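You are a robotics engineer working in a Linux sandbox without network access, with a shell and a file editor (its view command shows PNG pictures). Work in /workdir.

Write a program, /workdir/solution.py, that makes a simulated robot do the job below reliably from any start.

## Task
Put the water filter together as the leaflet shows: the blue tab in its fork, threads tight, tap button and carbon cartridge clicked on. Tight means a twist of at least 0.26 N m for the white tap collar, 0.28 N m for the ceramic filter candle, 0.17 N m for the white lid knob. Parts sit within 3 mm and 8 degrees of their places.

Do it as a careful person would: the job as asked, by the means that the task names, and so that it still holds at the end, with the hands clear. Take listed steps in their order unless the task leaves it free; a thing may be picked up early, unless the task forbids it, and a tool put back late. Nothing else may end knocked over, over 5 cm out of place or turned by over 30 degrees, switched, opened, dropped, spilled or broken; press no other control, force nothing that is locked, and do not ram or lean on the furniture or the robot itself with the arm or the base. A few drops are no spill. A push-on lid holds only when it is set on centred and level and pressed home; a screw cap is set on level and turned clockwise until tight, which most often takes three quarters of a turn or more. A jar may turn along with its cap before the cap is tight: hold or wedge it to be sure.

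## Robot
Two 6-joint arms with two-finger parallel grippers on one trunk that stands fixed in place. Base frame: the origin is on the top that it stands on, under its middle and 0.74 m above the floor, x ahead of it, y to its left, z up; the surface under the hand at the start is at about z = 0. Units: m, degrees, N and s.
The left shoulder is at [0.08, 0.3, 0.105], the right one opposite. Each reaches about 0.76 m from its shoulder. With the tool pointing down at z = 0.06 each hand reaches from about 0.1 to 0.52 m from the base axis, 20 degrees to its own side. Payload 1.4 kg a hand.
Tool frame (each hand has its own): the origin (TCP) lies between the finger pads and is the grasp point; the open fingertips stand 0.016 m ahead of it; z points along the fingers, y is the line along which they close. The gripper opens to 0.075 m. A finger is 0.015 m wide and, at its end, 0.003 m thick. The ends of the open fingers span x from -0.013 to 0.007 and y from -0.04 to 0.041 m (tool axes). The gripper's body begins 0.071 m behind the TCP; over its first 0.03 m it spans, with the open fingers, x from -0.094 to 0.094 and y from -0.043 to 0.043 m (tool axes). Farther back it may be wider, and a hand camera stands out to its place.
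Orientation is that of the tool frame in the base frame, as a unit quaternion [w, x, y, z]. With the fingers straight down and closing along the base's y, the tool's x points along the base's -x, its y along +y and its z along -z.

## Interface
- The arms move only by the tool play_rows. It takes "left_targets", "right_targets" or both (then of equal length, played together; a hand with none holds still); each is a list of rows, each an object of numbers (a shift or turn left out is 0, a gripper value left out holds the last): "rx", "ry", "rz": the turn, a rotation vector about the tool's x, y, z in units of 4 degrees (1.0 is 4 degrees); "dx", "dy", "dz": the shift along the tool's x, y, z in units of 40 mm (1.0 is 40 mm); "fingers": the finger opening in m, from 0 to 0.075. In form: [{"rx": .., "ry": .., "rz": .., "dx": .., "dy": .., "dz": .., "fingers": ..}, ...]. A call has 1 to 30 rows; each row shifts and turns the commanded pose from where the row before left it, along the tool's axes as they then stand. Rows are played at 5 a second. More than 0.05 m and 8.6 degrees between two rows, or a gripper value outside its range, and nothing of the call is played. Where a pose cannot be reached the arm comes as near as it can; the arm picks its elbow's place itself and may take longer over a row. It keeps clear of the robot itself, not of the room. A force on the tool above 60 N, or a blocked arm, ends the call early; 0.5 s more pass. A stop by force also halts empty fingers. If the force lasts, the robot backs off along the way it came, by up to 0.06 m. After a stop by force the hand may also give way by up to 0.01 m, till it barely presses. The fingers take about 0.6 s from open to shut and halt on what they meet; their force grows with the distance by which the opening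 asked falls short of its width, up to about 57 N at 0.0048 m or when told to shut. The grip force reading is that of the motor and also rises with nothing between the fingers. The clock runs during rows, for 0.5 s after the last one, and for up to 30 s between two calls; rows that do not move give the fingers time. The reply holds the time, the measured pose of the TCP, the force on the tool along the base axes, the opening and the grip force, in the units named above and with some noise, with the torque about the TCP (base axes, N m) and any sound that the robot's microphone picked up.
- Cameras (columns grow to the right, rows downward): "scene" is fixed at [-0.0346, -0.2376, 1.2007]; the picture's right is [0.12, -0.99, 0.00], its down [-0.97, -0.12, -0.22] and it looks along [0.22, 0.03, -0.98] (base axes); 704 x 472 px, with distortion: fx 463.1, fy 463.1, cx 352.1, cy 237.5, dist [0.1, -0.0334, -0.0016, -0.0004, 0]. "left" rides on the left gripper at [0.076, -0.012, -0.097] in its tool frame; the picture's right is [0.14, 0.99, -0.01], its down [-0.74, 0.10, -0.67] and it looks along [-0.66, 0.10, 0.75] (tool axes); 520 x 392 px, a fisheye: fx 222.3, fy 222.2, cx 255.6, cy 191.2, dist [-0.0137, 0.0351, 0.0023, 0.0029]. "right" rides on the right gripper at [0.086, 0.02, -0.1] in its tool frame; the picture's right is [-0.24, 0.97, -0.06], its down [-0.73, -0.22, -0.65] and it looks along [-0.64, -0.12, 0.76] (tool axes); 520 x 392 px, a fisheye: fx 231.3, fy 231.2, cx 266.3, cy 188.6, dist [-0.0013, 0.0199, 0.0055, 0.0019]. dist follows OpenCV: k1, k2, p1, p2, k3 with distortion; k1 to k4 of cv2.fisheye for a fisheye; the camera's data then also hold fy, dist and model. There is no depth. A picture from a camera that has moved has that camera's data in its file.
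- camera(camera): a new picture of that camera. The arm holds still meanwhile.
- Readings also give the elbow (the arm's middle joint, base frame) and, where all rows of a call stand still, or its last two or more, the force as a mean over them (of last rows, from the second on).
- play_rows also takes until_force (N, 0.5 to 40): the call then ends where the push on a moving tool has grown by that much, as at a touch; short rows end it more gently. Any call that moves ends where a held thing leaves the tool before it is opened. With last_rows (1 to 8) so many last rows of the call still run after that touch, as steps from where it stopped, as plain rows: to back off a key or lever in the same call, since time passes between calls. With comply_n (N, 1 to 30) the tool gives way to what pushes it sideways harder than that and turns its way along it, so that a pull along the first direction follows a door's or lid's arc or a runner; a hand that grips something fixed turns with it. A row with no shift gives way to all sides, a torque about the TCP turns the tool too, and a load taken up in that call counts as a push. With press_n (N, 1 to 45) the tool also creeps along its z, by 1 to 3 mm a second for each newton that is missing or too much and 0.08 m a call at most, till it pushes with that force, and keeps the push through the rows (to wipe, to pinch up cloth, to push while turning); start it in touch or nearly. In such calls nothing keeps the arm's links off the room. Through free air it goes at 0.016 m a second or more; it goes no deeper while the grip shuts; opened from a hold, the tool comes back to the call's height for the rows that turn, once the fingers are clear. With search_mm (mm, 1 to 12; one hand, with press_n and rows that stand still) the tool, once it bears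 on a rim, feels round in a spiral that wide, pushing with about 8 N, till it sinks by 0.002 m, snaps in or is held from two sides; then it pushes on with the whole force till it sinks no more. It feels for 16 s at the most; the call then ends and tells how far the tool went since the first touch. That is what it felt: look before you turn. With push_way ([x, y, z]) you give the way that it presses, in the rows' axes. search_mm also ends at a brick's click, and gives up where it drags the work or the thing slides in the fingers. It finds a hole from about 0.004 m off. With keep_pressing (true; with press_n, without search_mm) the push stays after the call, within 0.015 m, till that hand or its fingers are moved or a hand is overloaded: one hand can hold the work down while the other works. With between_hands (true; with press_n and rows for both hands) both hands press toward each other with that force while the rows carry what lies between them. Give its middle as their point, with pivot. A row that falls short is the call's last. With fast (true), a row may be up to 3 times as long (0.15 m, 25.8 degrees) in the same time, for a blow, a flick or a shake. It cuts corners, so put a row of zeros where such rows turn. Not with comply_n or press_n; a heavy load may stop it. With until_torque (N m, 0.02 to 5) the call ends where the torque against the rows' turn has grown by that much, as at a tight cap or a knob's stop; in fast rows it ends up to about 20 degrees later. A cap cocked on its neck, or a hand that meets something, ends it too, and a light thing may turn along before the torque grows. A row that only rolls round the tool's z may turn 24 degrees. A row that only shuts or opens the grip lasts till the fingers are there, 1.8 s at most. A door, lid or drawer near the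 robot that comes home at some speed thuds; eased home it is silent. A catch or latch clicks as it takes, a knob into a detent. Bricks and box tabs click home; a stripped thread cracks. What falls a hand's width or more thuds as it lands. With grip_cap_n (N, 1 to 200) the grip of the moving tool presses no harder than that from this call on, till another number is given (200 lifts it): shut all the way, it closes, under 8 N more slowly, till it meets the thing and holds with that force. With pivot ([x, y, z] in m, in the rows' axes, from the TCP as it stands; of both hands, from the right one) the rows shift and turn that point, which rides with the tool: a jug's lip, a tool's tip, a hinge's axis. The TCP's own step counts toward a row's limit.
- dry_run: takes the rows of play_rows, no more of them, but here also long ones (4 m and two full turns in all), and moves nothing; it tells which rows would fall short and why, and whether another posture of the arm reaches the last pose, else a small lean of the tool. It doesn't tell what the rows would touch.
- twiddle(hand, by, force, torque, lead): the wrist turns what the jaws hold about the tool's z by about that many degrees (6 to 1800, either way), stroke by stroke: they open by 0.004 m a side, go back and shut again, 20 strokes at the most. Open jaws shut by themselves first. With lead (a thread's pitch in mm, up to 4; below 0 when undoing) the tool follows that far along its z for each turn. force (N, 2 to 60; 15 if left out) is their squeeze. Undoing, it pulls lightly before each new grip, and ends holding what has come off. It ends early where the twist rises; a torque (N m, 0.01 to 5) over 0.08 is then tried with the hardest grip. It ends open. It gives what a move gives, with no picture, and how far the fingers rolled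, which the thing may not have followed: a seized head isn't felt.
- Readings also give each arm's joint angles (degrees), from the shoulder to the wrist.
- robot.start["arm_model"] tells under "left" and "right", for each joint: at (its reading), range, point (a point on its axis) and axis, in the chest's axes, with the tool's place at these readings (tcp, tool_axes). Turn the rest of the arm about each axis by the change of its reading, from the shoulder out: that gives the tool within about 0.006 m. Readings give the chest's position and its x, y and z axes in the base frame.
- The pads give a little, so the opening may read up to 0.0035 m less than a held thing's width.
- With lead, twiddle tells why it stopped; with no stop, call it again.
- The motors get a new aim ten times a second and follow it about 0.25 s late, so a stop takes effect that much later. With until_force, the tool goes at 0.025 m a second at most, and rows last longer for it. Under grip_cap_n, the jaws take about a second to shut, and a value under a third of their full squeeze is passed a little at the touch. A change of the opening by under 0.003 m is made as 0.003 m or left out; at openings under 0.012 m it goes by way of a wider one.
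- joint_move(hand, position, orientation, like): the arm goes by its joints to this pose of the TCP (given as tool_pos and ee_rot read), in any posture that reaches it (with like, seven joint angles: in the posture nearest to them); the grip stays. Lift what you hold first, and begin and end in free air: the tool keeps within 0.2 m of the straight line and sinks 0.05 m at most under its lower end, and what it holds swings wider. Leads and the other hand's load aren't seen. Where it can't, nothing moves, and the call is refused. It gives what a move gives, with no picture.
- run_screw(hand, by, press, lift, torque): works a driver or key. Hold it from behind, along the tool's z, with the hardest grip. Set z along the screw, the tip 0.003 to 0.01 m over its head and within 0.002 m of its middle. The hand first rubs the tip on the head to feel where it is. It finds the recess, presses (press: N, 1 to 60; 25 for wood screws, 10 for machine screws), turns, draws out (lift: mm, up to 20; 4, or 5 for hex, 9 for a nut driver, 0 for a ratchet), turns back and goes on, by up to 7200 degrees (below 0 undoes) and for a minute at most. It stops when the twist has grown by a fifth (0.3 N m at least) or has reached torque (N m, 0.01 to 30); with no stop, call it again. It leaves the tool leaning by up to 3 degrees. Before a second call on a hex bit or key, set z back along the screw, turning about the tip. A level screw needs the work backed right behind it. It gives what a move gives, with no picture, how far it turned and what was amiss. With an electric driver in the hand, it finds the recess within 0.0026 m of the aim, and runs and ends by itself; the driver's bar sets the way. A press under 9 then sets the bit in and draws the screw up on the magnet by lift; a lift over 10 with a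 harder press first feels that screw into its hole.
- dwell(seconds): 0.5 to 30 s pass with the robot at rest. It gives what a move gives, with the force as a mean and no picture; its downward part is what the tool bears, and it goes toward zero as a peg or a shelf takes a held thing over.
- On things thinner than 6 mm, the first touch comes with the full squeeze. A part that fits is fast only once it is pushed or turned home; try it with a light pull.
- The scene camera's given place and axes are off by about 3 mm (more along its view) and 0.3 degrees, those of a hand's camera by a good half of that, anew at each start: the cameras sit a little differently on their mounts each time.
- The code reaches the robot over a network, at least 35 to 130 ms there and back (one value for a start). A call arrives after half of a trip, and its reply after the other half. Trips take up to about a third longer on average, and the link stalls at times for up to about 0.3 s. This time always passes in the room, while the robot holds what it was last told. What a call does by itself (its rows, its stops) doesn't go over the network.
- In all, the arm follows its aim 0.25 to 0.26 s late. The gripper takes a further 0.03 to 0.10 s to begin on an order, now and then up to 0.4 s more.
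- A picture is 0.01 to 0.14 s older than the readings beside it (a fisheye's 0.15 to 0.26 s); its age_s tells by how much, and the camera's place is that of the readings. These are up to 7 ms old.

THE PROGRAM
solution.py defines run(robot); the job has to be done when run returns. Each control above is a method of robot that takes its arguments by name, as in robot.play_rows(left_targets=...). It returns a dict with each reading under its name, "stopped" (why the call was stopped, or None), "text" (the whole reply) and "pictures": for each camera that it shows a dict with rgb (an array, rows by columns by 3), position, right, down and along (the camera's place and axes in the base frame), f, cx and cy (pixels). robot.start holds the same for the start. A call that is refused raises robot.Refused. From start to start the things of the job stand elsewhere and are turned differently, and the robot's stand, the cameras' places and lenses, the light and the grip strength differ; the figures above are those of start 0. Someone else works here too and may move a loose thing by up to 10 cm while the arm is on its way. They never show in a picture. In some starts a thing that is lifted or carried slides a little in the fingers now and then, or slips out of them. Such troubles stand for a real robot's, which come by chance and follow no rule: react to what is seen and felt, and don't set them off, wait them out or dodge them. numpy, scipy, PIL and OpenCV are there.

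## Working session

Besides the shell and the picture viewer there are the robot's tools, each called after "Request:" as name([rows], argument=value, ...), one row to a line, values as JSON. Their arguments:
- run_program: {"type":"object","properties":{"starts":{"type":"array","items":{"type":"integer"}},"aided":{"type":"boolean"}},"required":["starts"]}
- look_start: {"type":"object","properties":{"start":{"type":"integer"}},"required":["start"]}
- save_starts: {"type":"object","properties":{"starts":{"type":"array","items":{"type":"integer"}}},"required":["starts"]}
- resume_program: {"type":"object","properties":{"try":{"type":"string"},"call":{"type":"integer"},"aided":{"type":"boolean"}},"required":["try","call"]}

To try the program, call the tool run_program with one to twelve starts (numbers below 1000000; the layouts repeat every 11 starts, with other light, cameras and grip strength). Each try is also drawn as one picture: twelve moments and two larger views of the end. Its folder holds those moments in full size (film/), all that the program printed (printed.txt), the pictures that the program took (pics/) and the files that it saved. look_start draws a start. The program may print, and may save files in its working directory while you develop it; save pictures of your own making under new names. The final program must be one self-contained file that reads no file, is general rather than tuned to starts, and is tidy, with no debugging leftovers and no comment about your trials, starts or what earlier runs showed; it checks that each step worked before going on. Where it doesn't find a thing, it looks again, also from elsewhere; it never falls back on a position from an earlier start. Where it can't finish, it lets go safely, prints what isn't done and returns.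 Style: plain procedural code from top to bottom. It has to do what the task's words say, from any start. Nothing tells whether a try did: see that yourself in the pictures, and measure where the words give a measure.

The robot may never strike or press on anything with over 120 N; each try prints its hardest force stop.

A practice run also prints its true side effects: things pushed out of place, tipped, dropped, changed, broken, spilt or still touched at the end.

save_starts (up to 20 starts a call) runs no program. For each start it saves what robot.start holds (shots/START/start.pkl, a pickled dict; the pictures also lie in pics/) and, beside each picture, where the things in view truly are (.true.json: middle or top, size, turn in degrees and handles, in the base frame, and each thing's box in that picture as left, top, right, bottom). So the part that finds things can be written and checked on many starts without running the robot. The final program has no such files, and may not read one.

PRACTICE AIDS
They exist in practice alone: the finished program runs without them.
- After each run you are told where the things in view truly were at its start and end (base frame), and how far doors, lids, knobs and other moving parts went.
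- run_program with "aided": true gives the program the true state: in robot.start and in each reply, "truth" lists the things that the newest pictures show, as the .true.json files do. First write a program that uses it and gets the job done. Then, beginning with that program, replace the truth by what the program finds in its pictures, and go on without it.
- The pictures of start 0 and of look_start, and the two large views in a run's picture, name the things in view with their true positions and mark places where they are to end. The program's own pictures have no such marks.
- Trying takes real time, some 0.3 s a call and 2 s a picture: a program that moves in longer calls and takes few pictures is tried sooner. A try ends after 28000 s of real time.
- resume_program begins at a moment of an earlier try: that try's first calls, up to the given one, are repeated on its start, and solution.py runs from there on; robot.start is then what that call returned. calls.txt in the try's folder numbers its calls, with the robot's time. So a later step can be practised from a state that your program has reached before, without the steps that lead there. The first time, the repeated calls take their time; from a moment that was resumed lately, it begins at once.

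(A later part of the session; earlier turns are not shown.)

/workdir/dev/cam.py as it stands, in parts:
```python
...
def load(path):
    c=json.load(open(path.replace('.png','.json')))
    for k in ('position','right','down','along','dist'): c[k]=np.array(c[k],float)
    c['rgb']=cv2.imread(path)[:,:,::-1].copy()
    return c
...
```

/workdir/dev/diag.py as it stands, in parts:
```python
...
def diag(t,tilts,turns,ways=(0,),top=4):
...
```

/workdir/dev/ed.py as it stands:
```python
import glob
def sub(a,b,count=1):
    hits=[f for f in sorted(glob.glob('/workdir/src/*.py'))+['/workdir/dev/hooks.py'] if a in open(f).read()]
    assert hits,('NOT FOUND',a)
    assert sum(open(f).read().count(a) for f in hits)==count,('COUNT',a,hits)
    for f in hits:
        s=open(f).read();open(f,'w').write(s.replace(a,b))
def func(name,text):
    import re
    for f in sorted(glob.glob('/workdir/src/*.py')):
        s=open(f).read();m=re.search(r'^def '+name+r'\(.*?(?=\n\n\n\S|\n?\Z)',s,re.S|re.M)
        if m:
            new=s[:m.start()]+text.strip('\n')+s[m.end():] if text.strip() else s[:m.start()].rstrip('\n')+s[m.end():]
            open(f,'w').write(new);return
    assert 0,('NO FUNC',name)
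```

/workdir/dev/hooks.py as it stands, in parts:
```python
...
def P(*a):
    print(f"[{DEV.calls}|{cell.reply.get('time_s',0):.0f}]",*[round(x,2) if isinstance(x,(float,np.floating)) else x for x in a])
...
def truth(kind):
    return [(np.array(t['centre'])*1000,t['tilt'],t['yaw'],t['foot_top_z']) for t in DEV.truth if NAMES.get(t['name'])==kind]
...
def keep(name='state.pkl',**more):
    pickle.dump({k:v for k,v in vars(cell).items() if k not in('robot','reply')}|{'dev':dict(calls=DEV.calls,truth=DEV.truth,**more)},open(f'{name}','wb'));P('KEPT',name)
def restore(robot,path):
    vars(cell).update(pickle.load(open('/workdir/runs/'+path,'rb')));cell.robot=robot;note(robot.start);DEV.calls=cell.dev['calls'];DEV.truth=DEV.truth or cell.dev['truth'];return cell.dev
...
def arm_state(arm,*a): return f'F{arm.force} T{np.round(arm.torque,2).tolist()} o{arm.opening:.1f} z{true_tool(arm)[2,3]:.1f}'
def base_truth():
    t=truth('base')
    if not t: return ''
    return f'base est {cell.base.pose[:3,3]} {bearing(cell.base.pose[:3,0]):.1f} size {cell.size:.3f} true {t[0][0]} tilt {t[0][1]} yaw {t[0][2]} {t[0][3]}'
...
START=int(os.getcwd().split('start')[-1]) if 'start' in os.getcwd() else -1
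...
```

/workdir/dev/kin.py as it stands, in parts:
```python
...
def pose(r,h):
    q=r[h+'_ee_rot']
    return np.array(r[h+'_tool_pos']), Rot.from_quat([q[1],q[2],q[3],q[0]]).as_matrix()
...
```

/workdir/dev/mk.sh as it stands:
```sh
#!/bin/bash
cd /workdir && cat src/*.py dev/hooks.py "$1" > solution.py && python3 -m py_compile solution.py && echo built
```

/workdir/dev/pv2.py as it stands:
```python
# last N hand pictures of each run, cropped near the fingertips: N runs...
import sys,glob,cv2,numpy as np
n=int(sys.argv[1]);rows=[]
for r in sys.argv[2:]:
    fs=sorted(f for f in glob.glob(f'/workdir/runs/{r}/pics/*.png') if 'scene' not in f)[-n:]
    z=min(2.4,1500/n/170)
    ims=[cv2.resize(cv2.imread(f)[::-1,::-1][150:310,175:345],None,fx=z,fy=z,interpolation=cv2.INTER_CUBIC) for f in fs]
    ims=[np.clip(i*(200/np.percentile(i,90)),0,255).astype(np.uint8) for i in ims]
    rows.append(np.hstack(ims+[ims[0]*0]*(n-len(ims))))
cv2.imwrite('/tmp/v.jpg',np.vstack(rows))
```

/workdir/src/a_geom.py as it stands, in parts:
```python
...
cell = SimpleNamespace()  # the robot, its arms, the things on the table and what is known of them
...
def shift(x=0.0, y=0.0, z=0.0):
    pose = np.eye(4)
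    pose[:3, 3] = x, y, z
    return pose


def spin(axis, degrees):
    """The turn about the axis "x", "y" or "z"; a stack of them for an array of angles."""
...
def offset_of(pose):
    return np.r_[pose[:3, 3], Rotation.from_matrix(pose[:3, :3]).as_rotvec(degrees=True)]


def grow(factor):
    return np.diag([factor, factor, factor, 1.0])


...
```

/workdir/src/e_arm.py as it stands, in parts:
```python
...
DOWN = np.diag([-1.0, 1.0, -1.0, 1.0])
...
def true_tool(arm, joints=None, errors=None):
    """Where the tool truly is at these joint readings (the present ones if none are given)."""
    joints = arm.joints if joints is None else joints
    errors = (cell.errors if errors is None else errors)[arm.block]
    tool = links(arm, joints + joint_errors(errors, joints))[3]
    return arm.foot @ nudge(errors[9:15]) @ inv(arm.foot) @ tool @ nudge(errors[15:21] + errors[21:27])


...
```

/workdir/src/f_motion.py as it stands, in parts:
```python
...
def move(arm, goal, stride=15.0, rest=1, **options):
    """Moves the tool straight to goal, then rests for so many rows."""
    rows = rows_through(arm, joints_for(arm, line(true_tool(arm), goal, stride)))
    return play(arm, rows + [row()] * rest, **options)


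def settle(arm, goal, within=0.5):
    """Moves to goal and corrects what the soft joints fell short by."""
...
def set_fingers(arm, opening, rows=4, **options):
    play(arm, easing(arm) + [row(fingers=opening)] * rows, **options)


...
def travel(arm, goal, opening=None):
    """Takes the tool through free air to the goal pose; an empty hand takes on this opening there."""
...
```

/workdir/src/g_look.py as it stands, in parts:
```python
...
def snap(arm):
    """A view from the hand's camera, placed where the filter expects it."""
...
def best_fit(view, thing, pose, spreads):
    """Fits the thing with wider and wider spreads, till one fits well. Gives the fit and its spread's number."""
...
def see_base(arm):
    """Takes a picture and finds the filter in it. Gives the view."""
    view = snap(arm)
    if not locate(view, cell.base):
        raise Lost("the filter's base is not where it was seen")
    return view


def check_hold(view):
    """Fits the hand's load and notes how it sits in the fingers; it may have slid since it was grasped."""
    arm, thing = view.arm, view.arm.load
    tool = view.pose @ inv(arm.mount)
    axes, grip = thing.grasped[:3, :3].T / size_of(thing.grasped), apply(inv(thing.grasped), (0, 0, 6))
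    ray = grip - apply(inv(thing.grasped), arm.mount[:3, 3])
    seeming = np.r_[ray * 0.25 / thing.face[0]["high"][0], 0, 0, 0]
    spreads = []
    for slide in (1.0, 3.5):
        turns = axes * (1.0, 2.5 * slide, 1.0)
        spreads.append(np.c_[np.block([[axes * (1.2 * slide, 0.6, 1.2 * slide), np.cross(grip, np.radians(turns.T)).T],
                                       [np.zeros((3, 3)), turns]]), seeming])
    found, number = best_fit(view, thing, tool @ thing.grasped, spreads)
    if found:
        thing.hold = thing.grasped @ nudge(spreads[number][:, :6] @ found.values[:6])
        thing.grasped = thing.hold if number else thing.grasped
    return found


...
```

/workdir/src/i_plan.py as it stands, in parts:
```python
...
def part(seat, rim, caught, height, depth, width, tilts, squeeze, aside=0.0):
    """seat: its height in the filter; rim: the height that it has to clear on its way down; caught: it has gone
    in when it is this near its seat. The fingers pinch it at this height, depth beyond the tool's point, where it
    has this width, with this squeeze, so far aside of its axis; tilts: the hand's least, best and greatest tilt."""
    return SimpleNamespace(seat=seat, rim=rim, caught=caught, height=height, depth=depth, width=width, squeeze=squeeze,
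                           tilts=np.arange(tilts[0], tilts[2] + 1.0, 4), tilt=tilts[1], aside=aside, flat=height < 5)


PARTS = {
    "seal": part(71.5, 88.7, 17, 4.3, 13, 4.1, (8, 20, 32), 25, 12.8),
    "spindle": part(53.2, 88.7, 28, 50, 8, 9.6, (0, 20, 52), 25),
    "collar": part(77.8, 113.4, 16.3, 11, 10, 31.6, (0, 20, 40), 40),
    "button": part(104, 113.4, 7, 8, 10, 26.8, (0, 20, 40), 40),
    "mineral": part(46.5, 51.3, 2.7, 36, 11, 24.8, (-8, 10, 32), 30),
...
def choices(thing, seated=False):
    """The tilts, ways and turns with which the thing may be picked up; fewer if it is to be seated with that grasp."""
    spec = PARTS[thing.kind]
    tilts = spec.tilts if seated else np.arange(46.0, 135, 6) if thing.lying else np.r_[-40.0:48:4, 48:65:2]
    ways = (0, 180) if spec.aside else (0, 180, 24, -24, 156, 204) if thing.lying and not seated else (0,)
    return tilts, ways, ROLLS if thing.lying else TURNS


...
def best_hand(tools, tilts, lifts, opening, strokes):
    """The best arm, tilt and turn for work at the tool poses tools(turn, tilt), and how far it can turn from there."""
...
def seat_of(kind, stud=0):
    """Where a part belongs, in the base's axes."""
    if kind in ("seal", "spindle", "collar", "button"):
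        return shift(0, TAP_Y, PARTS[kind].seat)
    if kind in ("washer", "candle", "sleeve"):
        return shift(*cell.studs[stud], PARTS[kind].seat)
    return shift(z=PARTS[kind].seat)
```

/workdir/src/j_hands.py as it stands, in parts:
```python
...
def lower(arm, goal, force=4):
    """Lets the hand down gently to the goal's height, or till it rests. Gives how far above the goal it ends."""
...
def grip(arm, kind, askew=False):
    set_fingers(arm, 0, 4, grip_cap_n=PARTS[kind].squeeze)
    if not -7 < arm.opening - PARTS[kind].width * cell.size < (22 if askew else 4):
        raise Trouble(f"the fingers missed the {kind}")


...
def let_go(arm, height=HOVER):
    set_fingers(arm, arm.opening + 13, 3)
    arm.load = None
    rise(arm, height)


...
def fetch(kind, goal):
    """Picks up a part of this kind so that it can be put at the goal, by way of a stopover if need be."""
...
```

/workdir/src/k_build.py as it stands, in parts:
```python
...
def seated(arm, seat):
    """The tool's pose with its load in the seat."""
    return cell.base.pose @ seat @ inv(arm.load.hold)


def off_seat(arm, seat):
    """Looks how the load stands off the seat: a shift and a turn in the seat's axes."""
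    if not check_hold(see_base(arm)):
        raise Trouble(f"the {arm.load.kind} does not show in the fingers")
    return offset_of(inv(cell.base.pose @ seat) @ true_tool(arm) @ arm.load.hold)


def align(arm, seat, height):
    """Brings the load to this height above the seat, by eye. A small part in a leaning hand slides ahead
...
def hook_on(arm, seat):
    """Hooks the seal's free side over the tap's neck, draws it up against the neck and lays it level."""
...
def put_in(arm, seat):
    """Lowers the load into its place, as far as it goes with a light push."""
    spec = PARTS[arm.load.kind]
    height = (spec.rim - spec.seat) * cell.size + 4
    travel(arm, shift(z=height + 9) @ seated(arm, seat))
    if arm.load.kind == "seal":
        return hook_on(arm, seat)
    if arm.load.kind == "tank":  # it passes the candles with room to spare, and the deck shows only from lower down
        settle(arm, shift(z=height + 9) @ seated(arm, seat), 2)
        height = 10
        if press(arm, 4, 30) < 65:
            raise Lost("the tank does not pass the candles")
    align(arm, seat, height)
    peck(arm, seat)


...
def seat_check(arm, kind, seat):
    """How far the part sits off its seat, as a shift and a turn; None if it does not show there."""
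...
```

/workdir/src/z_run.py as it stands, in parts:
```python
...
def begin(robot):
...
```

```bash
cd /workdir && mkdir -p old/v7 && cp src/*.py old/v7/ && python3 - <<'E'
exec(open('/workdir/dev/ed.py').read())
sub('"seal": part(71.5, 88.7, 17, 4.3, 13, 4.1, (8, 20, 32), 25, 12.8),','"seal": part(71.5, 88.7, 17, 4.3, 13, 29.8, (4, 20, 40), 2),')
sub('''    found, number = best_fit(view, thing, tool @ thing.grasped, spreads)''','''    spec = PARTS[thing.kind]
    squash = np.diag([1, np.clip(arm.opening / (spec.width * cell.size - 0.5), 0.5, 1) ** spec.flat, 1, 1])  # rubber gives
    found, number = best_fit(view, thing, tool @ squash @ thing.grasped, spreads)''')
sub('''    if not -7 < arm.opening - PARTS[kind].width * cell.size < (22 if askew else 4):''','''    if not (-19 if PARTS[kind].flat else -7) < arm.opening - PARTS[kind].width * cell.size < (22 if askew else 4):''')
func('hook_on','')
sub('''    if arm.load.kind == "seal":
        return hook_on(arm, seat)
''','')
E
cat > exp/e35.py <<'E'
def ST(): return [(t[0].round().tolist(),t[1],t[3]) for t in truth('seal')]
def rd(arm,seat): return offset_of(inv(cell.base.pose@seat)@true_tool(arm)@arm.load.hold)
def experiment(robot):
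    begin(robot);seat=seat_of('seal')
    PARTS['seal'].squeeze={1:1,5:2,6:3,7:1.5}[START]
    plan=fetch('seal',cell.base.pose@seat);arm=plan.arm;s=seat@spin('z',plan.put);h=17*cell.size+4
    travel(arm,shift(z=h+9)@seated(arm,s));align(arm,s,h);P(ST());keep('a.pkl',seat=s)
    lower(arm,seated(arm,s),2);off_seat(arm,s);P(ST());keep('h.pkl',seat=s)
    set_fingers(arm,29.8*cell.size+0.5,4);snap(arm);P('caged',arm_state(arm),ST())
    cell.things.remove(arm.load);let_go(arm,12);P(seat_check(arm,'seal',seat@shift(z=17)),ST(),(cell.base.pose@seat)[:3,3],base_truth());keep('r.pkl',arm=arm.name)
E
dev/mk.sh exp/e35.py
```

```text
built
```

Request:
run_program(starts=[1,5,6,7], aided=true)

```text
start 1: the program ran to its end; ended at 85 s after 42 calls; force stops 0; side effects: none; picture: runs/050_start1/film.png
truly, at the start (base frame, m): filter base middle [0.375, -0.085, 0.055], turned -92.0 degrees; red tap seal middle [0.402, -0.522, -0.007], turned -153.0 degrees; tap spindle middle [0.152, 0.049, 0.021], turned 112.0 degrees; mineral stone cartridge middle [0.315, 0.079, 0.011], turned -59.0 degrees; candle deck middle [0.494, 0.333, 0.013], turned -74.0 degrees; black rubber washer middle [0.318, -0.426, -0.007], turned -156.0 degrees; blue mesh sleeve middle [0.539, 0.001, 0.025], turned -160.0 degrees; black rubber washer middle [0.121, 0.121, -0.007], turned 76.0 degrees; blue mesh sleeve middle [0.228, -0.465, 0.025], turned 158.0 degrees; black rubber washer middle [0.189, -0.243, -0.007], turned 2.0 degrees; blue mesh sleeve middle [0.496, -0.498, 0.025], turned 3.0 degrees; clear upper tank middle [0.477, 0.133, 0.049], turned -70.0 degrees; blue filter lid middle [0.481, -0.332, 0.014], turned -141.0 degrees; white tap collar middle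 [0.118, 0.215, 0.001], turned 51.0 degrees; blue tap button middle [0.26, 0.262, 0.0], turned -105.0 degrees; black carbon cartridge middle [0.263, 0.35, 0.005], turned 139.0 degrees
truly, at the end (base frame, m): filter base middle [0.375, -0.085, 0.055], turned -92.0 degrees; red tap seal middle [0.277, -0.074, 0.082], turned -95.0 degrees; tap spindle middle [0.152, 0.049, 0.021], turned 112.0 degrees; mineral stone cartridge middle [0.315, 0.079, 0.011], turned -59.0 degrees; candle deck middle [0.494, 0.333, 0.013], turned -74.0 degrees; black rubber washer middle [0.318, -0.426, -0.007], turned -156.0 degrees; blue mesh sleeve middle [0.539, 0.001, 0.025], turned -160.0 degrees; black rubber washer middle [0.121, 0.121, -0.007], turned 76.0 degrees; blue mesh sleeve middle [0.228, -0.465, 0.025], turned 158.0 degrees; black rubber washer middle [0.189, -0.243, -0.007], turned 2.0 degrees; blue mesh sleeve middle [0.496, -0.498, 0.025], turned 3.0 degrees; clear upper tank middle [0.477, 0.133, 0.049], turned -70.0 degrees; blue filter lid middle [0.481, -0.332, 0.014], turned -141.0 degrees; white tap collar middle [0.118, 0.215, 0.001], turned 51.0 degrees; blue tap button middle [0.26, 0.262, 0.0], turned -105.0 degrees; black carbon cartridge middle [0.263, 0.35, 0.005], turned 139.0 degrees

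start 5: the program ran to its end; ended at 69 s after 25 calls; force stops 0; side effects: none; picture: runs/050_start5/film.png
truly, at the start (base frame, m): filter base middle [0.354, 0.237, 0.049], turned -97.0 degrees; red tap seal middle [0.479, -0.211, -0.006], turned -123.0 degrees; tap spindle middle [0.309, -0.053, 0.019], turned 138.0 degrees; mineral stone cartridge middle [0.149, 0.233, 0.01], turned -113.0 degrees; candle deck middle [0.622, 0.634, 0.012], turned -89.0 degrees; black rubber washer middle [0.265, 0.102, -0.006], turned -126.0 degrees; blue mesh sleeve middle [0.175, 0.336, 0.023], turned 33.0 degrees; black rubber washer middle [0.06, 0.1, -0.006], turned -149.0 degrees; blue mesh sleeve middle [0.338, -0.107, 0.023], turned -107.0 degrees; black rubber washer middle [0.163, 0.151, -0.006], turned 130.0 degrees; blue mesh sleeve middle [0.267, 0.481, 0.023], turned 176.0 degrees; clear upper tank middle [0.559, 0.359, 0.043], turned -90.0 degrees; blue filter lid middle [0.469, -0.062, 0.013], turned 23.0 degrees; white tap collar middle [0.106, 0.527, 0.001], turned -155.0 degrees; blue tap button middle [0.269, 0.558, 0.0], turned -17.0 degrees; black carbon cartridge middle [0.402, 0.625, 0.005], turned -156.0 degrees
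truly, at the end (base frame, m): filter base middle [0.354, 0.237, 0.049], turned -97.0 degrees; red tap seal middle [0.479, -0.211, -0.006], turned -123.0 degrees; tap spindle middle [0.309, -0.053, 0.019], turned 138.0 degrees; mineral stone cartridge middle [0.149, 0.233, 0.01], turned -113.0 degrees; candle deck middle [0.622, 0.634, 0.012], turned -89.0 degrees; black rubber washer middle [0.265, 0.102, -0.006], turned -126.0 degrees; blue mesh sleeve middle [0.175, 0.336, 0.023], turned 33.0 degrees; black rubber washer middle [0.06, 0.1, -0.006], turned -149.0 degrees; blue mesh sleeve middle [0.338, -0.107, 0.023], turned -107.0 degrees; black rubber washer middle [0.163, 0.151, -0.006], turned 130.0 degrees; blue mesh sleeve middle [0.267, 0.481, 0.023], turned 176.0 degrees; clear upper tank middle [0.559, 0.359, 0.043], turned -90.0 degrees; blue filter lid middle [0.469, -0.062, 0.013], turned 23.0 degrees; white tap collar middle [0.106, 0.527, 0.001], turned -155.0 degrees; blue tap button middle [0.269, 0.558, 0.0], turned -17.0 degrees; black carbon cartridge middle [0.402, 0.625, 0.005], turned -156.0 degrees
Trouble('the fingers missed the seal')

start 6: the program ran to its end; ended at 92 s after 47 calls; force stops 0; side effects: none; picture: runs/050_start6/film.png
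truly, at the start (base frame, m): filter base middle [0.341, -0.016, 0.061], turned -78.0 degrees; red tap seal middle [0.172, -0.004, 0.001], turned -61.0 degrees; tap spindle middle [0.271, 0.136, 0.028], turned -157.0 degrees; mineral stone cartridge middle [0.338, 0.214, 0.018], turned -98.0 degrees; candle deck middle [0.508, 0.499, 0.021], turned -87.0 degrees; black rubber washer middle [0.202, 0.152, 0.001], turned -155.0 degrees; blue mesh sleeve middle [0.308, 0.333, 0.032], turned -130.0 degrees; black rubber washer middle [0.263, -0.179, 0.001], turned 176.0 degrees; blue mesh sleeve middle [0.369, -0.424, 0.032], turned 19.0 degrees; black rubber washer middle [0.207, -0.149, 0.001], turned -65.0 degrees; blue mesh sleeve middle [0.205, -0.398, 0.032], turned 137.0 degrees; clear upper tank middle [0.486, 0.231, 0.055], turned 175.0 degrees; blue filter lid middle [0.454, -0.236, 0.022], turned -30.0 degrees; white tap collar middle [0.354, 0.283, 0.009], turned -110.0 degrees; blue tap button middle [0.152, 0.076, 0.008], turned -144.0 degrees; black carbon cartridge middle [0.146, 0.404, 0.013], turned -171.0 degrees
truly, at the end (base frame, m): filter base middle [0.341, -0.016, 0.061], turned -78.0 degrees; red tap seal middle [0.249, -0.027, 0.088], turned -86.0 degrees; tap spindle middle [0.271, 0.136, 0.028], turned -157.0 degrees; mineral stone cartridge middle [0.338, 0.214, 0.018], turned -98.0 degrees; candle deck middle [0.508, 0.499, 0.021], turned -87.0 degrees; black rubber washer middle [0.202, 0.152, 0.001], turned -155.0 degrees; blue mesh sleeve middle [0.308, 0.333, 0.032], turned -130.0 degrees; black rubber washer middle [0.263, -0.179, 0.001], turned 176.0 degrees; blue mesh sleeve middle [0.369, -0.424, 0.032], turned 19.0 degrees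; black rubber washer middle [0.207, -0.149, 0.001], turned -65.0 degrees; blue mesh sleeve middle [0.205, -0.398, 0.032], turned 137.0 degrees; clear upper tank middle [0.486, 0.231, 0.055], turned 175.0 degrees; blue filter lid middle [0.454, -0.236, 0.022], turned -30.0 degrees; white tap collar middle [0.354, 0.283, 0.009], turned -110.0 degrees; blue tap button middle [0.152, 0.076, 0.008], turned -144.0 degrees; black carbon cartridge middle [0.146, 0.404, 0.013], turned -171.0 degrees

start 7: the program ran to its end; ended at 69 s after 26 calls; force stops 0; side effects: none; picture: runs/050_start7/film.png
truly, at the start (base frame, m): filter base middle [0.366, 0.205, 0.061], turned -110.0 degrees; red tap seal middle [0.138, 0.043, 0.0], turned -23.0 degrees; tap spindle middle [0.492, 0.26, 0.028], turned 59.0 degrees; mineral stone cartridge middle [0.135, 0.426, 0.017], turned -68.0 degrees; candle deck middle [0.456, -0.036, 0.02], turned -99.0 degrees; black rubber washer middle [0.228, 0.446, 0.0], turned 98.0 degrees; blue mesh sleeve middle [0.394, 0.592, 0.032], turned 59.0 degrees; black rubber washer middle [0.457, -0.215, 0.0], turned 81.0 degrees; blue mesh sleeve middle [0.267, -0.164, 0.032], turned -127.0 degrees; black rubber washer middle [0.336, 0.021, 0.0], turned -161.0 degrees; blue mesh sleeve middle [0.189, -0.253, 0.032], turned -16.0 degrees; clear upper tank middle [0.491, 0.39, 0.055], turned -95.0 degrees; blue filter lid middle [0.689, 0.572, 0.021], turned -67.0 degrees; white tap collar middle [0.308, 0.3, 0.008], turned -58.0 degrees; blue tap button middle [0.167, 0.339, 0.007], turned 124.0 degrees; black carbon cartridge middle [0.259, 0.62, 0.012], turned -8.0 degrees
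truly, at the end (base frame, m): filter base middle [0.366, 0.205, 0.061], turned -110.0 degrees; red tap seal middle [0.135, 0.042, 0.0], turned -24.0 degrees; tap spindle middle [0.492, 0.26, 0.028], turned 59.0 degrees; mineral stone cartridge middle [0.135, 0.426, 0.017], turned -68.0 degrees; candle deck middle [0.456, -0.036, 0.02], turned -99.0 degrees; black rubber washer middle [0.228, 0.446, 0.0], turned 98.0 degrees; blue mesh sleeve middle [0.394, 0.592, 0.032], turned 59.0 degrees; black rubber washer middle [0.457, -0.215, 0.0], turned 81.0 degrees; blue mesh sleeve middle [0.267, -0.164, 0.032], turned -127.0 degrees; black rubber washer middle [0.336, 0.021, 0.0], turned -161.0 degrees; blue mesh sleeve middle [0.189, -0.253, 0.032], turned -16.0 degrees; clear upper tank middle [0.491, 0.39, 0.055], turned -95.0 degrees; blue filter lid middle [0.689, 0.572, 0.021], turned -67.0 degrees; white tap collar middle [0.308, 0.3, 0.008], turned -58.0 degrees; blue tap button middle [0.167, 0.339, 0.007], turned 124.0 degrees; black carbon cartridge middle [0.259, 0.62, 0.012], turned -8.0 degrees
Trouble('the seal does not show in the fingers')
```

```bash
cd /workdir && for s in 1 5 6 7; do echo == $s; grep -v "in reach\|survey\|barred\|calibrate\|^real" runs/050_start$s/log.txt | cut -c1-220; done; python3 dev/pv2.py 4 050_start{1,5,6,7}
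```

```text
== 1
[5|10] next_carry seal [277.9 -74.8  69.9] -> (seal[ 398. -518.    0.] plan(right w0 t20 -30>130 sFalse m33) None)
[21|52] go_above seal[ 399. -523.   -4.] plan(right w0 t20 -30>130 sFalse m33) -> True
[24|58] lower right [ 397.1 -521.6    6.9] 3 -> 5.3 F[0.2 0.7 4.8] T[-0.09, 0.12, -0.01] o45.0 z12.2
[25|61] grip right seal 0 -> None F[-0.2  0.2  2.7] T[-0.01, 0.05, -0.01] o24.2 z12.0
[28|67] check_hold view -> fit(0.76 v1.2) slid [ 0.7 -0.3 -0.  -0.  -0.9  0. ]
[28|67] off_seat right [   0.  -124.1   71.5] -> [ 0.  -0.2 33.4  0.  -1.2 -0. ]
[30|69] check_hold view -> fit(0.74 v1.2) slid [ 0.7 -0.3  0.1 -0.1 -0.4  0. ]
[30|69] off_seat right [   0.  -124.1   71.5] -> [ 1.1  0.1 23.5 -0.8  0.4  0. ]
[32|71] check_hold view -> fit(0.73 v1.2) slid [ 0.7 -0.3  0.1 -0.1 -0.4  0. ]
[32|71] off_seat right [   0.  -124.1   71.5] -> [ 0.5  0.7 21.3  0.4  0.2  0. ]
[34|74] check_hold view -> fit(0.73 v1.1) slid [ 0.7 -0.3  0.2 -0.1 -0.3  0. ]
[34|74] off_seat right [   0.  -124.1   71.5] -> [-0.4 -0.3 21.4  0.  -0.1  0.1]
[34|74] [([276.0, -74.0, 87.0], 0, [0.084, 0.09])]
[34|74] KEPT a.pkl
[36|81] lower right [273.9 -74.4  83.5] 2 -> 16.5 F[0.3 0.5 3.7] T[-0.04, 0.01, 0.01] o20.3 z100.0
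[37|81] check_hold view -> fit(0.69 v1.7) slid [ 0.8 -0.4  1.6  0.1 -0.   0. ]
[37|81] off_seat right [   0.  -124.1   71.5] -> [ 0.1 -0.6 18.1  0.2  0.1  0.1]
[37|81] [([277.0, -74.0, 84.0], 0, [0.081, 0.086])]
[37|81] KEPT h.pkl
[39|83] caged F[0.  0.1 0.9] T[-0.01, 0.0, 0.02] o30.2 z99.9 [([277.0, -74.0, 82.0], 4, [0.078, 0.086])]
[42|85] seat_check right seal [   0.  -124.1   88.5] -> [-0.1  0.1  0.1 -3.7  0.6  0. ]
[42|85] [-0.1  0.1  0.1 -3.7  0.6  0. ] [([277.0, -74.0, 82.0], 4, [0.078, 0.086])] [275.7 -72.8  66.5] base est [398.9 -76.9  -4.5] -91.9 size 0.993 true [375. -85.  55.] tilt 0 yaw -92.0 [-0.009, 0.12]
[42|85] KEPT r.pkl
== 5
[5|10] next_carry seal [275.4 255.4  62.1] -> (seal[ 484. -208.    0.] plan(right w0 t40 10>170 sFalse m26) None)
[21|56] go_above seal[ 482. -213.   -5.] plan(right w0 t40 10>170 sFalse m26) -> True
[24|62] lower right [ 476.6 -213.6    5.4] 3 -> 5.3 F[-3.7 -0.1  5.8] T[-0.21, 0.0, -0.1] o42.0 z10.7
Traceback (most recent call last):
  File "solution.py", line 1888, in run
    try: experiment(Spy(robot))
         ~~~~~~~~~~^^^^^^^^^^^^
  File "solution.py", line 1931, in experiment
    plan=fetch('seal',cell.base.pose@seat);arm=plan.arm;s=seat@spin('z',plan.put);h=17*cell.size+4
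  File "solution.py", line 1509, in fetch
    take(thing, plan)
    ~~~~^^^^^^^^^^^^^
  File "solution.py", line 1462, in take
    grip(arm, thing.kind, plan.way % 180)
    ~~~~^^^^^^^^^^^^^^^^^^^^^^^^^^^^^^^^^
  File "solution.py", line 1874, in g
    out=f(*a,**k);P(name,*[brief(x) for x in a],*[f'{q}={brief(v)}' for q,v in k.items()],'->',brief(out),*([extra(*a)] if extra else []));return out
  File "solution.py", line 1420, in grip
    raise Trouble(f"the fingers missed the {kind}")
<run_path>.Trouble: the fingers missed the seal
== 6
[10|35] next_carry seal [248.5 -19.7  69.4] -> (seal[173.   5.   0.] plan(right w0 t20 70>130 sFalse m33) None)
[27|64] go_above seal[173.   1.  -0.] plan(right w0 t20 70>130 sFalse m33) -> True
[30|70] lower right [172.1  -1.   10.6] 3 -> 6.1 F[ 0.  -1.   3.7] T[0.02, 0.09, -0.02] o45.0 z16.7
[31|73] grip right seal 0 -> None F[-0.6 -0.6  2.6] T[-0.03, 0.04, 0.04] o18.3 z16.3
[34|77] check_hold view -> fit(0.79 v2.8) slid [-2.3  0.2 -2.4  0.   1.5  0. ]
[34|77] off_seat right [   0.  -124.1   71.5] -> [-2.7 -1.5 30.3 -0.6  1.5  0. ]
[36|79] check_hold view -> fit(0.77 v2.8) slid [-2.3  0.2 -2.4  0.   1.5  0. ]
[36|79] off_seat right [   0.  -124.1   71.5] -> [ 1.2  0.4 25.1 -0.  -0.4 -0.1]
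[38|81] check_hold view -> fit(0.72 v2.8) slid [-2.3  0.1 -2.5 -0.   1.3  0. ]
[38|81] off_seat right [   0.  -124.1   71.5] -> [-0.1  0.8 20.8 -0.2 -0.1 -0.1]
[40|84] check_hold view -> fit(0.72 v2.8) slid [-2.3  0.2 -2.4  0.1  1.4  0. ]
[40|84] off_seat right [   0.  -124.1   71.5] -> [ 0.   0.1 20.9  0.2  0.5  0.4]
[40|84] [([248.0, -28.0, 90.0], 1, [0.088, 0.093])]
[40|84] KEPT a.pkl
[41|87] lower right [248.3 -24.8  88.6] 2 -> 18.2 F[-0.   0.8  2.5] T[0.01, -0.01, 0.02] o13.9 z106.8
[42|87] check_hold view -> fit(0.70 v2.6) slid [-2.3 -0.  -2.1 -0.1  2.1  0. ]
[42|87] off_seat right [   0.  -124.1   71.5] -> [ 0.2  0.2 19.1  0.2  1.   0.3]
[42|87] [([248.0, -28.0, 89.0], 0, [0.086, 0.091])]
[42|87] KEPT h.pkl
[44|89] caged F[-0.   0.4  0.5] T[-0.02, 0.01, -0.02] o29.1 z106.3 [([249.0, -27.0, 88.0], 14, [0.081, 0.096])]
[47|92] seat_check right seal [   0.  -124.1   88.5] -> [ -0.5   0.8   1.6 -11.2  -6.    0. ]
[47|92] [ -0.5   0.8   1.6 -11.2  -6.    0. ] [([249.0, -27.0, 88.0], 14, [0.081, 0.096])] [248.8 -23.7  69.3] base est [366.6   0.4   0. ] -78.5 size 0.969 true [341. -16.  61.] tilt 0 yaw -78.0 [-0.001, 0.124]
[47|92] KEPT r.pkl
== 7
[5|10] next_carry seal [279.1 239.4  69. ] -> (seal[138.  39.   0.] plan(left w0 t20 -70>100 sFalse m33) None)
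[19|52] go_above seal[136.  41.  -0.] plan(left w0 t20 -70>100 sFalse m33) -> True
[22|58] lower left [135.5  43.   10.8] 3 -> 6.1 F[0.2 0.9 4.5] T[-0.08, 0.1, -0.03] o44.8 z16.9
[23|64] grip left seal 0 -> None F[-0.8 -0.2  3.2] T[0.06, 0.03, 0.02] o30.0 z16.9
[26|69] check_hold view -> None slid [-0.  0.  0.  0.  0. -0.]
Traceback (most recent call last):
  File "solution.py", line 1888, in run
    try: experiment(Spy(robot))
         ~~~~~~~~~~^^^^^^^^^^^^
  File "solution.py", line 1932, in experiment
    travel(arm,shift(z=h+9)@seated(arm,s));align(arm,s,h);P(ST());keep('a.pkl',seat=s)
                                           ~~~~~^^^^^^^^^
  File "solution.py", line 1543, in align
    off = off_seat(arm, seat)
  File "solution.py", line 1874, in g
    out=f(*a,**k);P(name,*[brief(x) for x in a],*[f'{q}={brief(v)}' for q,v in k.items()],'->',brief(out),*([extra(*a)] if extra else []));return out
  File "solution.py", line 1531, in off_seat
    raise Trouble(f"the {arm.load.kind} does not show in the fingers")
<run_path>.Trouble: the seal does not show in the fingers
```

View /tmp/v.jpg

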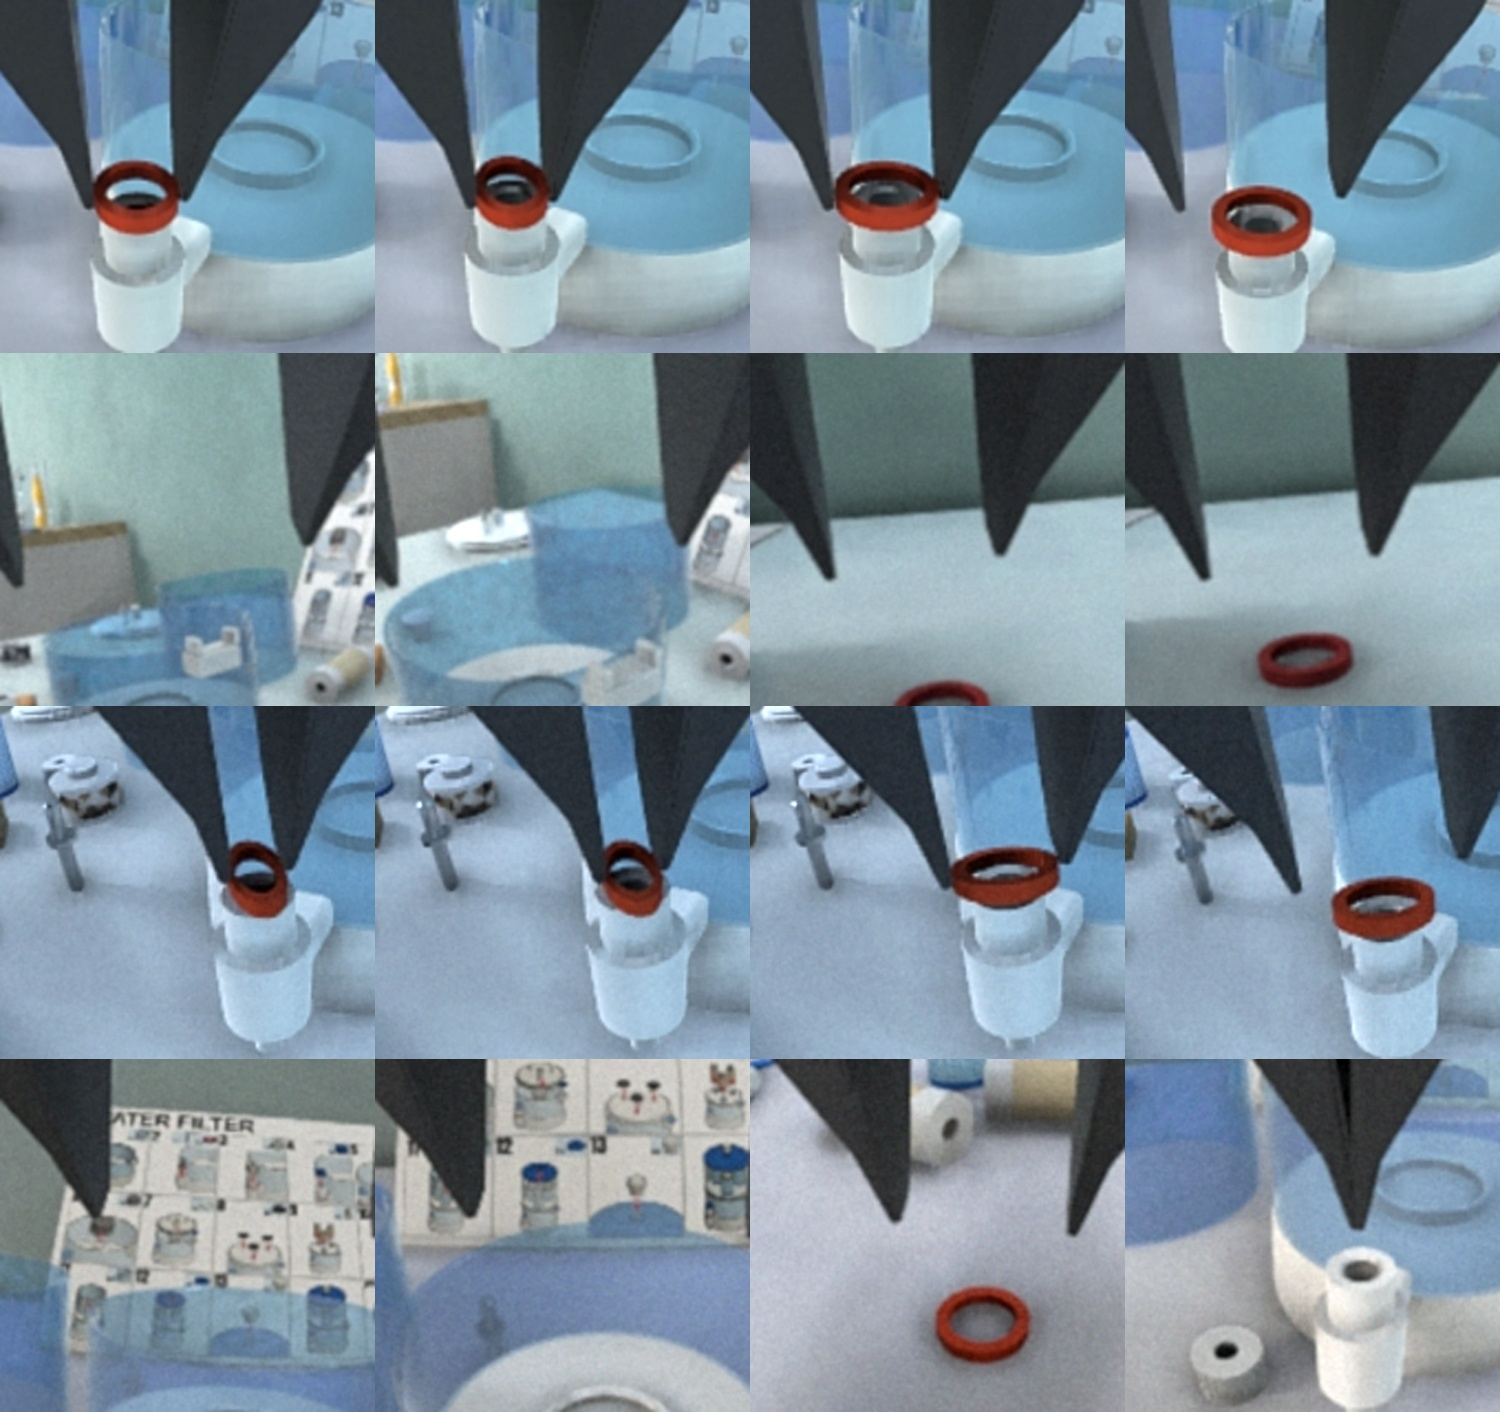

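```bash
cd /workdir && cat > exp/e36.py <<'E'
def ST(): return [(t[0].round().tolist(),t[1],t[2],t[3]) for t in truth('seal')]
def experiment(robot):
    d=restore(robot,f'050_start{START}/r.pkl');seat=seat_of('seal');arm=[a for a in cell.arms if a.name==d['arm']][0]
    w=29.8*cell.size
    def tips(turn,tilt,height=0):
        return cell.base.pose@seat@spin('z',turn)@shift(z=height)@grow(1/cell.size)@spin('y',-tilt)@DOWN@shift(-2,0,-16)
    arm,tilt,turn,stroke=best_hand(tips,(4,8,12,16,20),(-6,10,30),w+8,True)
    travel(arm,tips(turn,tilt,30),w+8);see_base(arm)
    settle(arm,tips(turn,tilt,22));move(arm,tips(turn,tilt,-6),5);snap(arm);P('down',arm_state(arm),ST())
    for t in (0,-stroke/2,-stroke,0,-stroke/2,-stroke):
        move(arm,tips(turn+t,tilt,-6),15)
        set_fingers(arm,0,5,grip_cap_n=6);snap(arm);P('shut',t,arm_state(arm),ST())
        set_fingers(arm,w+6,3);snap(arm);P('open',t,arm_state(arm),ST())
E
dev/mk.sh exp/e36.py
```

```text
built
```

Request:
resume_program(try="050_start1", call=42, aided=true)

```text
start 1: the program ran to its end; ended at 125 s after 36 calls; force stops 0; side effects: none; picture: runs/051_start1/film.png
truly, at the start (base frame, m): filter base middle [0.375, -0.085, 0.055], turned -92.0 degrees; red tap seal middle [0.402, -0.522, -0.007], turned -153.0 degrees; tap spindle middle [0.152, 0.049, 0.021], turned 112.0 degrees; mineral stone cartridge middle [0.315, 0.079, 0.011], turned -59.0 degrees; candle deck middle [0.494, 0.333, 0.013], turned -74.0 degrees; black rubber washer middle [0.318, -0.426, -0.007], turned -156.0 degrees; blue mesh sleeve middle [0.539, 0.001, 0.025], turned -160.0 degrees; black rubber washer middle [0.121, 0.121, -0.007], turned 76.0 degrees; blue mesh sleeve middle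 [0.228, -0.465, 0.025], turned 158.0 degrees; black rubber washer middle [0.189, -0.243, -0.007], turned 2.0 degrees; blue mesh sleeve middle [0.496, -0.498, 0.025], turned 3.0 degrees; clear upper tank middle [0.477, 0.133, 0.049], turned -70.0 degrees; blue filter lid middle [0.481, -0.332, 0.014], turned -141.0 degrees; white tap collar middle [0.118, 0.215, 0.001], turned 51.0 degrees; blue tap button middle [0.26, 0.262, 0.0], turned -105.0 degrees; black carbon cartridge middle [0.263, 0.35, 0.005], turned 139.0 degrees
truly, at the end (base frame, m): filter base middle [0.374, -0.085, 0.055], turned -92.0 degrees; red tap seal middle [0.277, -0.074, 0.082], turned -95.0 degrees; tap spindle middle [0.152, 0.049, 0.021], turned 112.0 degrees; mineral stone cartridge middle [0.315, 0.079, 0.011], turned -59.0 degrees; candle deck middle [0.494, 0.333, 0.013], turned -74.0 degrees; black rubber washer middle [0.318, -0.426, -0.007], turned -156.0 degrees; blue mesh sleeve middle [0.539, 0.001, 0.025], turned -160.0 degrees; black rubber washer middle [0.121, 0.121, -0.007], turned 76.0 degrees; blue mesh sleeve middle [0.228, -0.465, 0.025], turned 158.0 degrees; black rubber washer middle [0.189, -0.243, -0.007], turned 2.0 degrees; blue mesh sleeve middle [0.496, -0.498, 0.025], turned 3.0 degrees; clear upper tank middle [0.477, 0.133, 0.049], turned -70.0 degrees; blue filter lid middle [0.481, -0.332, 0.014], turned -141.0 degrees; white tap collar middle [0.118, 0.215, 0.001], turned 51.0 degrees; blue tap button middle [0.26, 0.262, 0.0], turned -105.0 degrees; black carbon cartridge middle [0.263, 0.35, 0.005], turned 139.0 degrees
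```

Request:
resume_program(try="050_start6", call=47, aided=true)

```text
start 6: the program ran to its end; ended at 141 s after 36 calls; force stops 0; side effects: none; picture: runs/052_start6/film.png
truly, at the start (base frame, m): filter base middle [0.341, -0.016, 0.061], turned -78.0 degrees; red tap seal middle [0.172, -0.004, 0.001], turned -61.0 degrees; tap spindle middle [0.271, 0.136, 0.028], turned -157.0 degrees; mineral stone cartridge middle [0.338, 0.214, 0.018], turned -98.0 degrees; candle deck middle [0.508, 0.499, 0.021], turned -87.0 degrees; black rubber washer middle [0.202, 0.152, 0.001], turned -155.0 degrees; blue mesh sleeve middle [0.308, 0.333, 0.032], turned -130.0 degrees; black rubber washer middle [0.263, -0.179, 0.001], turned 176.0 degrees; blue mesh sleeve middle [0.369, -0.424, 0.032], turned 19.0 degrees; black rubber washer middle [0.207, -0.149, 0.001], turned -65.0 degrees; blue mesh sleeve middle [0.205, -0.398, 0.032], turned 137.0 degrees; clear upper tank middle [0.486, 0.231, 0.055], turned 175.0 degrees; blue filter lid middle [0.454, -0.236, 0.022], turned -30.0 degrees; white tap collar middle [0.354, 0.283, 0.009], turned -110.0 degrees; blue tap button middle [0.152, 0.076, 0.008], turned -144.0 degrees; black carbon cartridge middle [0.146, 0.404, 0.013], turned -171.0 degrees
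truly, at the end (base frame, m): filter base middle [0.343, -0.015, 0.061], turned -78.0 degrees; red tap seal middle [0.248, -0.028, 0.086], turned -81.0 degrees; tap spindle middle [0.271, 0.136, 0.028], turned -157.0 degrees; mineral stone cartridge middle [0.338, 0.214, 0.018], turned -98.0 degrees; candle deck middle [0.508, 0.499, 0.021], turned -87.0 degrees; black rubber washer middle [0.202, 0.152, 0.001], turned -155.0 degrees; blue mesh sleeve middle [0.308, 0.333, 0.032], turned -130.0 degrees; black rubber washer middle [0.263, -0.179, 0.001], turned 176.0 degrees; blue mesh sleeve middle [0.369, -0.424, 0.032], turned 19.0 degrees; black rubber washer middle [0.207, -0.149, 0.001], turned -65.0 degrees; blue mesh sleeve middle [0.205, -0.398, 0.032], turned 137.0 degrees; clear upper tank middle [0.486, 0.231, 0.055], turned 175.0 degrees; blue filter lid middle [0.454, -0.236, 0.022], turned -30.0 degrees; white tap collar middle [0.354, 0.283, 0.009], turned -110.0 degrees; blue tap button middle [0.152, 0.076, 0.008], turned -144.0 degrees; black carbon cartridge middle [0.146, 0.404, 0.013], turned -171.0 degrees
```

```bash
cd /workdir && cat runs/051_start1/log.txt runs/052_start6/log.txt | cut -c1-220; sed -i 's/\[150:310,175:345\]/[Y:Y+160,175:345]/; s/^n=int/import os;Y=int(os.environ.get("Y",150));n=int/' dev/pv2.py; Y=110 python3 dev/pv2.py 4 051_start1 052_start6
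```

```text
[42|85] best_hand fn (4 8 12 16 20) (-6 10 30) 37.6 True -> (right 20 130.0 60.0)
[48|91] down F[0.6 0.6 1.2] T[-0.05, 0.01, 0.01] o37.2 z76.0 [([277.0, -74.0, 82.0], 4, -95.0, [0.078, 0.086])]
[51|94] shut 0 F[-1.1 -0.7  0.5] T[0.08, -0.01, 0.02] o28.9 z75.7 [([277.0, -74.0, 82.0], 4, -95.0, [0.078, 0.086])]
[53|96] open 0 F[-1.9 -0.8  0.1] T[-0.03, 0.0, 0.0] o35.9 z76.1 [([277.0, -74.0, 82.0], 4, -95.0, [0.078, 0.086])]
[56|100] shut -30.0 F[0.  0.2 0.1] T[-0.01, 0.03, 0.05] o28.9 z76.0 [([277.0, -75.0, 82.0], 4, -95.0, [0.078, 0.086])]
[58|101] open -30.0 F[ 0.2  0.1 -0.1] T[0.0, -0.02, -0.02] o35.9 z76.0 [([277.0, -75.0, 82.0], 4, -95.0, [0.078, 0.086])]
[61|106] shut -60.0 F[-0.3 -1.1  0.3] T[0.12, -0.02, -0.04] o28.9 z76.0 [([277.0, -75.0, 82.0], 4, -95.0, [0.078, 0.086])]
[63|107] open -60.0 F[0.8 0.8 0.1] T[-0.02, -0.03, -0.03] o35.9 z75.8 [([277.0, -75.0, 82.0], 4, -95.0, [0.078, 0.086])]
[66|112] shut 0 F[-0.8 -0.1  0.4] T[0.01, -0.09, -0.03] o28.9 z76.7 [([277.0, -74.0, 82.0], 4, -95.0, [0.078, 0.086])]
[68|113] open 0 F[-1.1 -0.7 -0.1] T[-0.04, 0.04, 0.02] o35.9 z77.0 [([277.0, -74.0, 82.0], 4, -95.0, [0.078, 0.086])]
[71|117] shut -30.0 F[-0.7 -0.7  0.7] T[0.04, -0.04, 0.05] o28.9 z76.5 [([277.0, -74.0, 82.0], 4, -95.0, [0.078, 0.086])]
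[73|119] open -30.0 F[ 0. -0. -0.] T[-0.03, 0.0, -0.01] o35.9 z76.6 [([277.0, -74.0, 82.0], 4, -95.0, [0.078, 0.086])]
[76|123] shut -60.0 F[0.8 0.7 0.9] T[-0.01, 0.01, 0.02] o28.9 z75.0 [([277.0, -74.0, 82.0], 4, -95.0, [0.078, 0.086])]
[78|125] open -60.0 F[-0.  -0.2  0.1] T[0.03, 0.0, 0.01] o35.9 z75.0 [([277.0, -74.0, 82.0], 4, -95.0, [0.078, 0.086])]
real 105 cpu 2 {'play_rows': [22, 33, 40], 'camera': [14, 9, 0]}
[47|92] best_hand fn (4 8 12 16 20) (-6 10 30) 36.9 True -> (right 20 170.0 110.0)
[53|100] down F[-0.1  0.2  0. ] T[-0.03, 0.0, -0.03] o35.0 z79.1 [([249.0, -27.0, 88.0], 14, -86.0, [0.081, 0.096])]
[56|104] shut 0 F[0.3 0.4 1. ] T[0.01, 0.03, -0.03] o27.9 z79.4 [([247.0, -28.0, 87.0], 12, -81.0, [0.08, 0.094])]
[58|106] open 0 F[0.9 1.3 0.7] T[0.01, 0.03, -0.02] o35.0 z79.3 [([247.0, -28.0, 87.0], 12, -81.0, [0.08, 0.094])]
[61|111] shut -55.0 F[0.5 1.3 0.5] T[0.04, -0.01, 0.02] o28.2 z79.1 [([249.0, -27.0, 87.0], 12, -80.0, [0.08, 0.094])]
[63|112] open -55.0 F[0.8 1.3 0.2] T[0.01, 0.03, -0.01] o35.3 z79.1 [([249.0, -27.0, 87.0], 12, -80.0, [0.08, 0.094])]
[66|117] shut -110.0 F[0.9 0.6 0.1] T[0.01, 0.01, 0.03] o28.5 z79.6 [([248.0, -28.0, 86.0], 11, -81.0, [0.08, 0.093])]
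[68|119] open -110.0 F[1.1 1.2 0.3] T[0.0, -0.02, 0.03] o34.4 z79.8 [([248.0, -28.0, 86.0], 11, -81.0, [0.08, 0.093])]
[71|126] shut 0 F[-0.5  0.3 -0.1] T[-0.02, 0.03, -0.01] o27.9 z78.3 [([248.0, -28.0, 86.0], 11, -81.0, [0.08, 0.093])]
[73|127] open 0 F[-0.1 -0.  -0.3] T[0.01, -0.04, 0.03] o35.0 z78.3 [([248.0, -28.0, 86.0], 11, -81.0, [0.08, 0.093])]
[76|132] shut -55.0 F[0.  0.2 0.1] T[-0.04, 0.03, 0.0] o28.2 z79.3 [([248.0, -28.0, 86.0], 11, -81.0, [0.08, 0.093])]
[78|134] open -55.0 F[-0.1 -0.1 -0.2] T[0.02, -0.02, -0.01] o35.3 z79.3 [([248.0, -28.0, 86.0], 11, -81.0, [0.08, 0.093])]
[81|139] shut -110.0 F[0.6 0.3 0.8] T[0.11, 0.03, 0.0] o28.5 z79.1 [([248.0, -28.0, 86.0], 11, -81.0, [0.08, 0.093])]
[83|140] open -110.0 F[-0.7 -1.2 -0.6] T[-0.05, 0.0, 0.02] o34.4 z79.7 [([248.0, -28.0, 86.0], 11, -81.0, [0.08, 0.093])]
real 112 cpu 2 {'play_rows': [22, 38, 49], 'camera': [14, 11, 0]}
```

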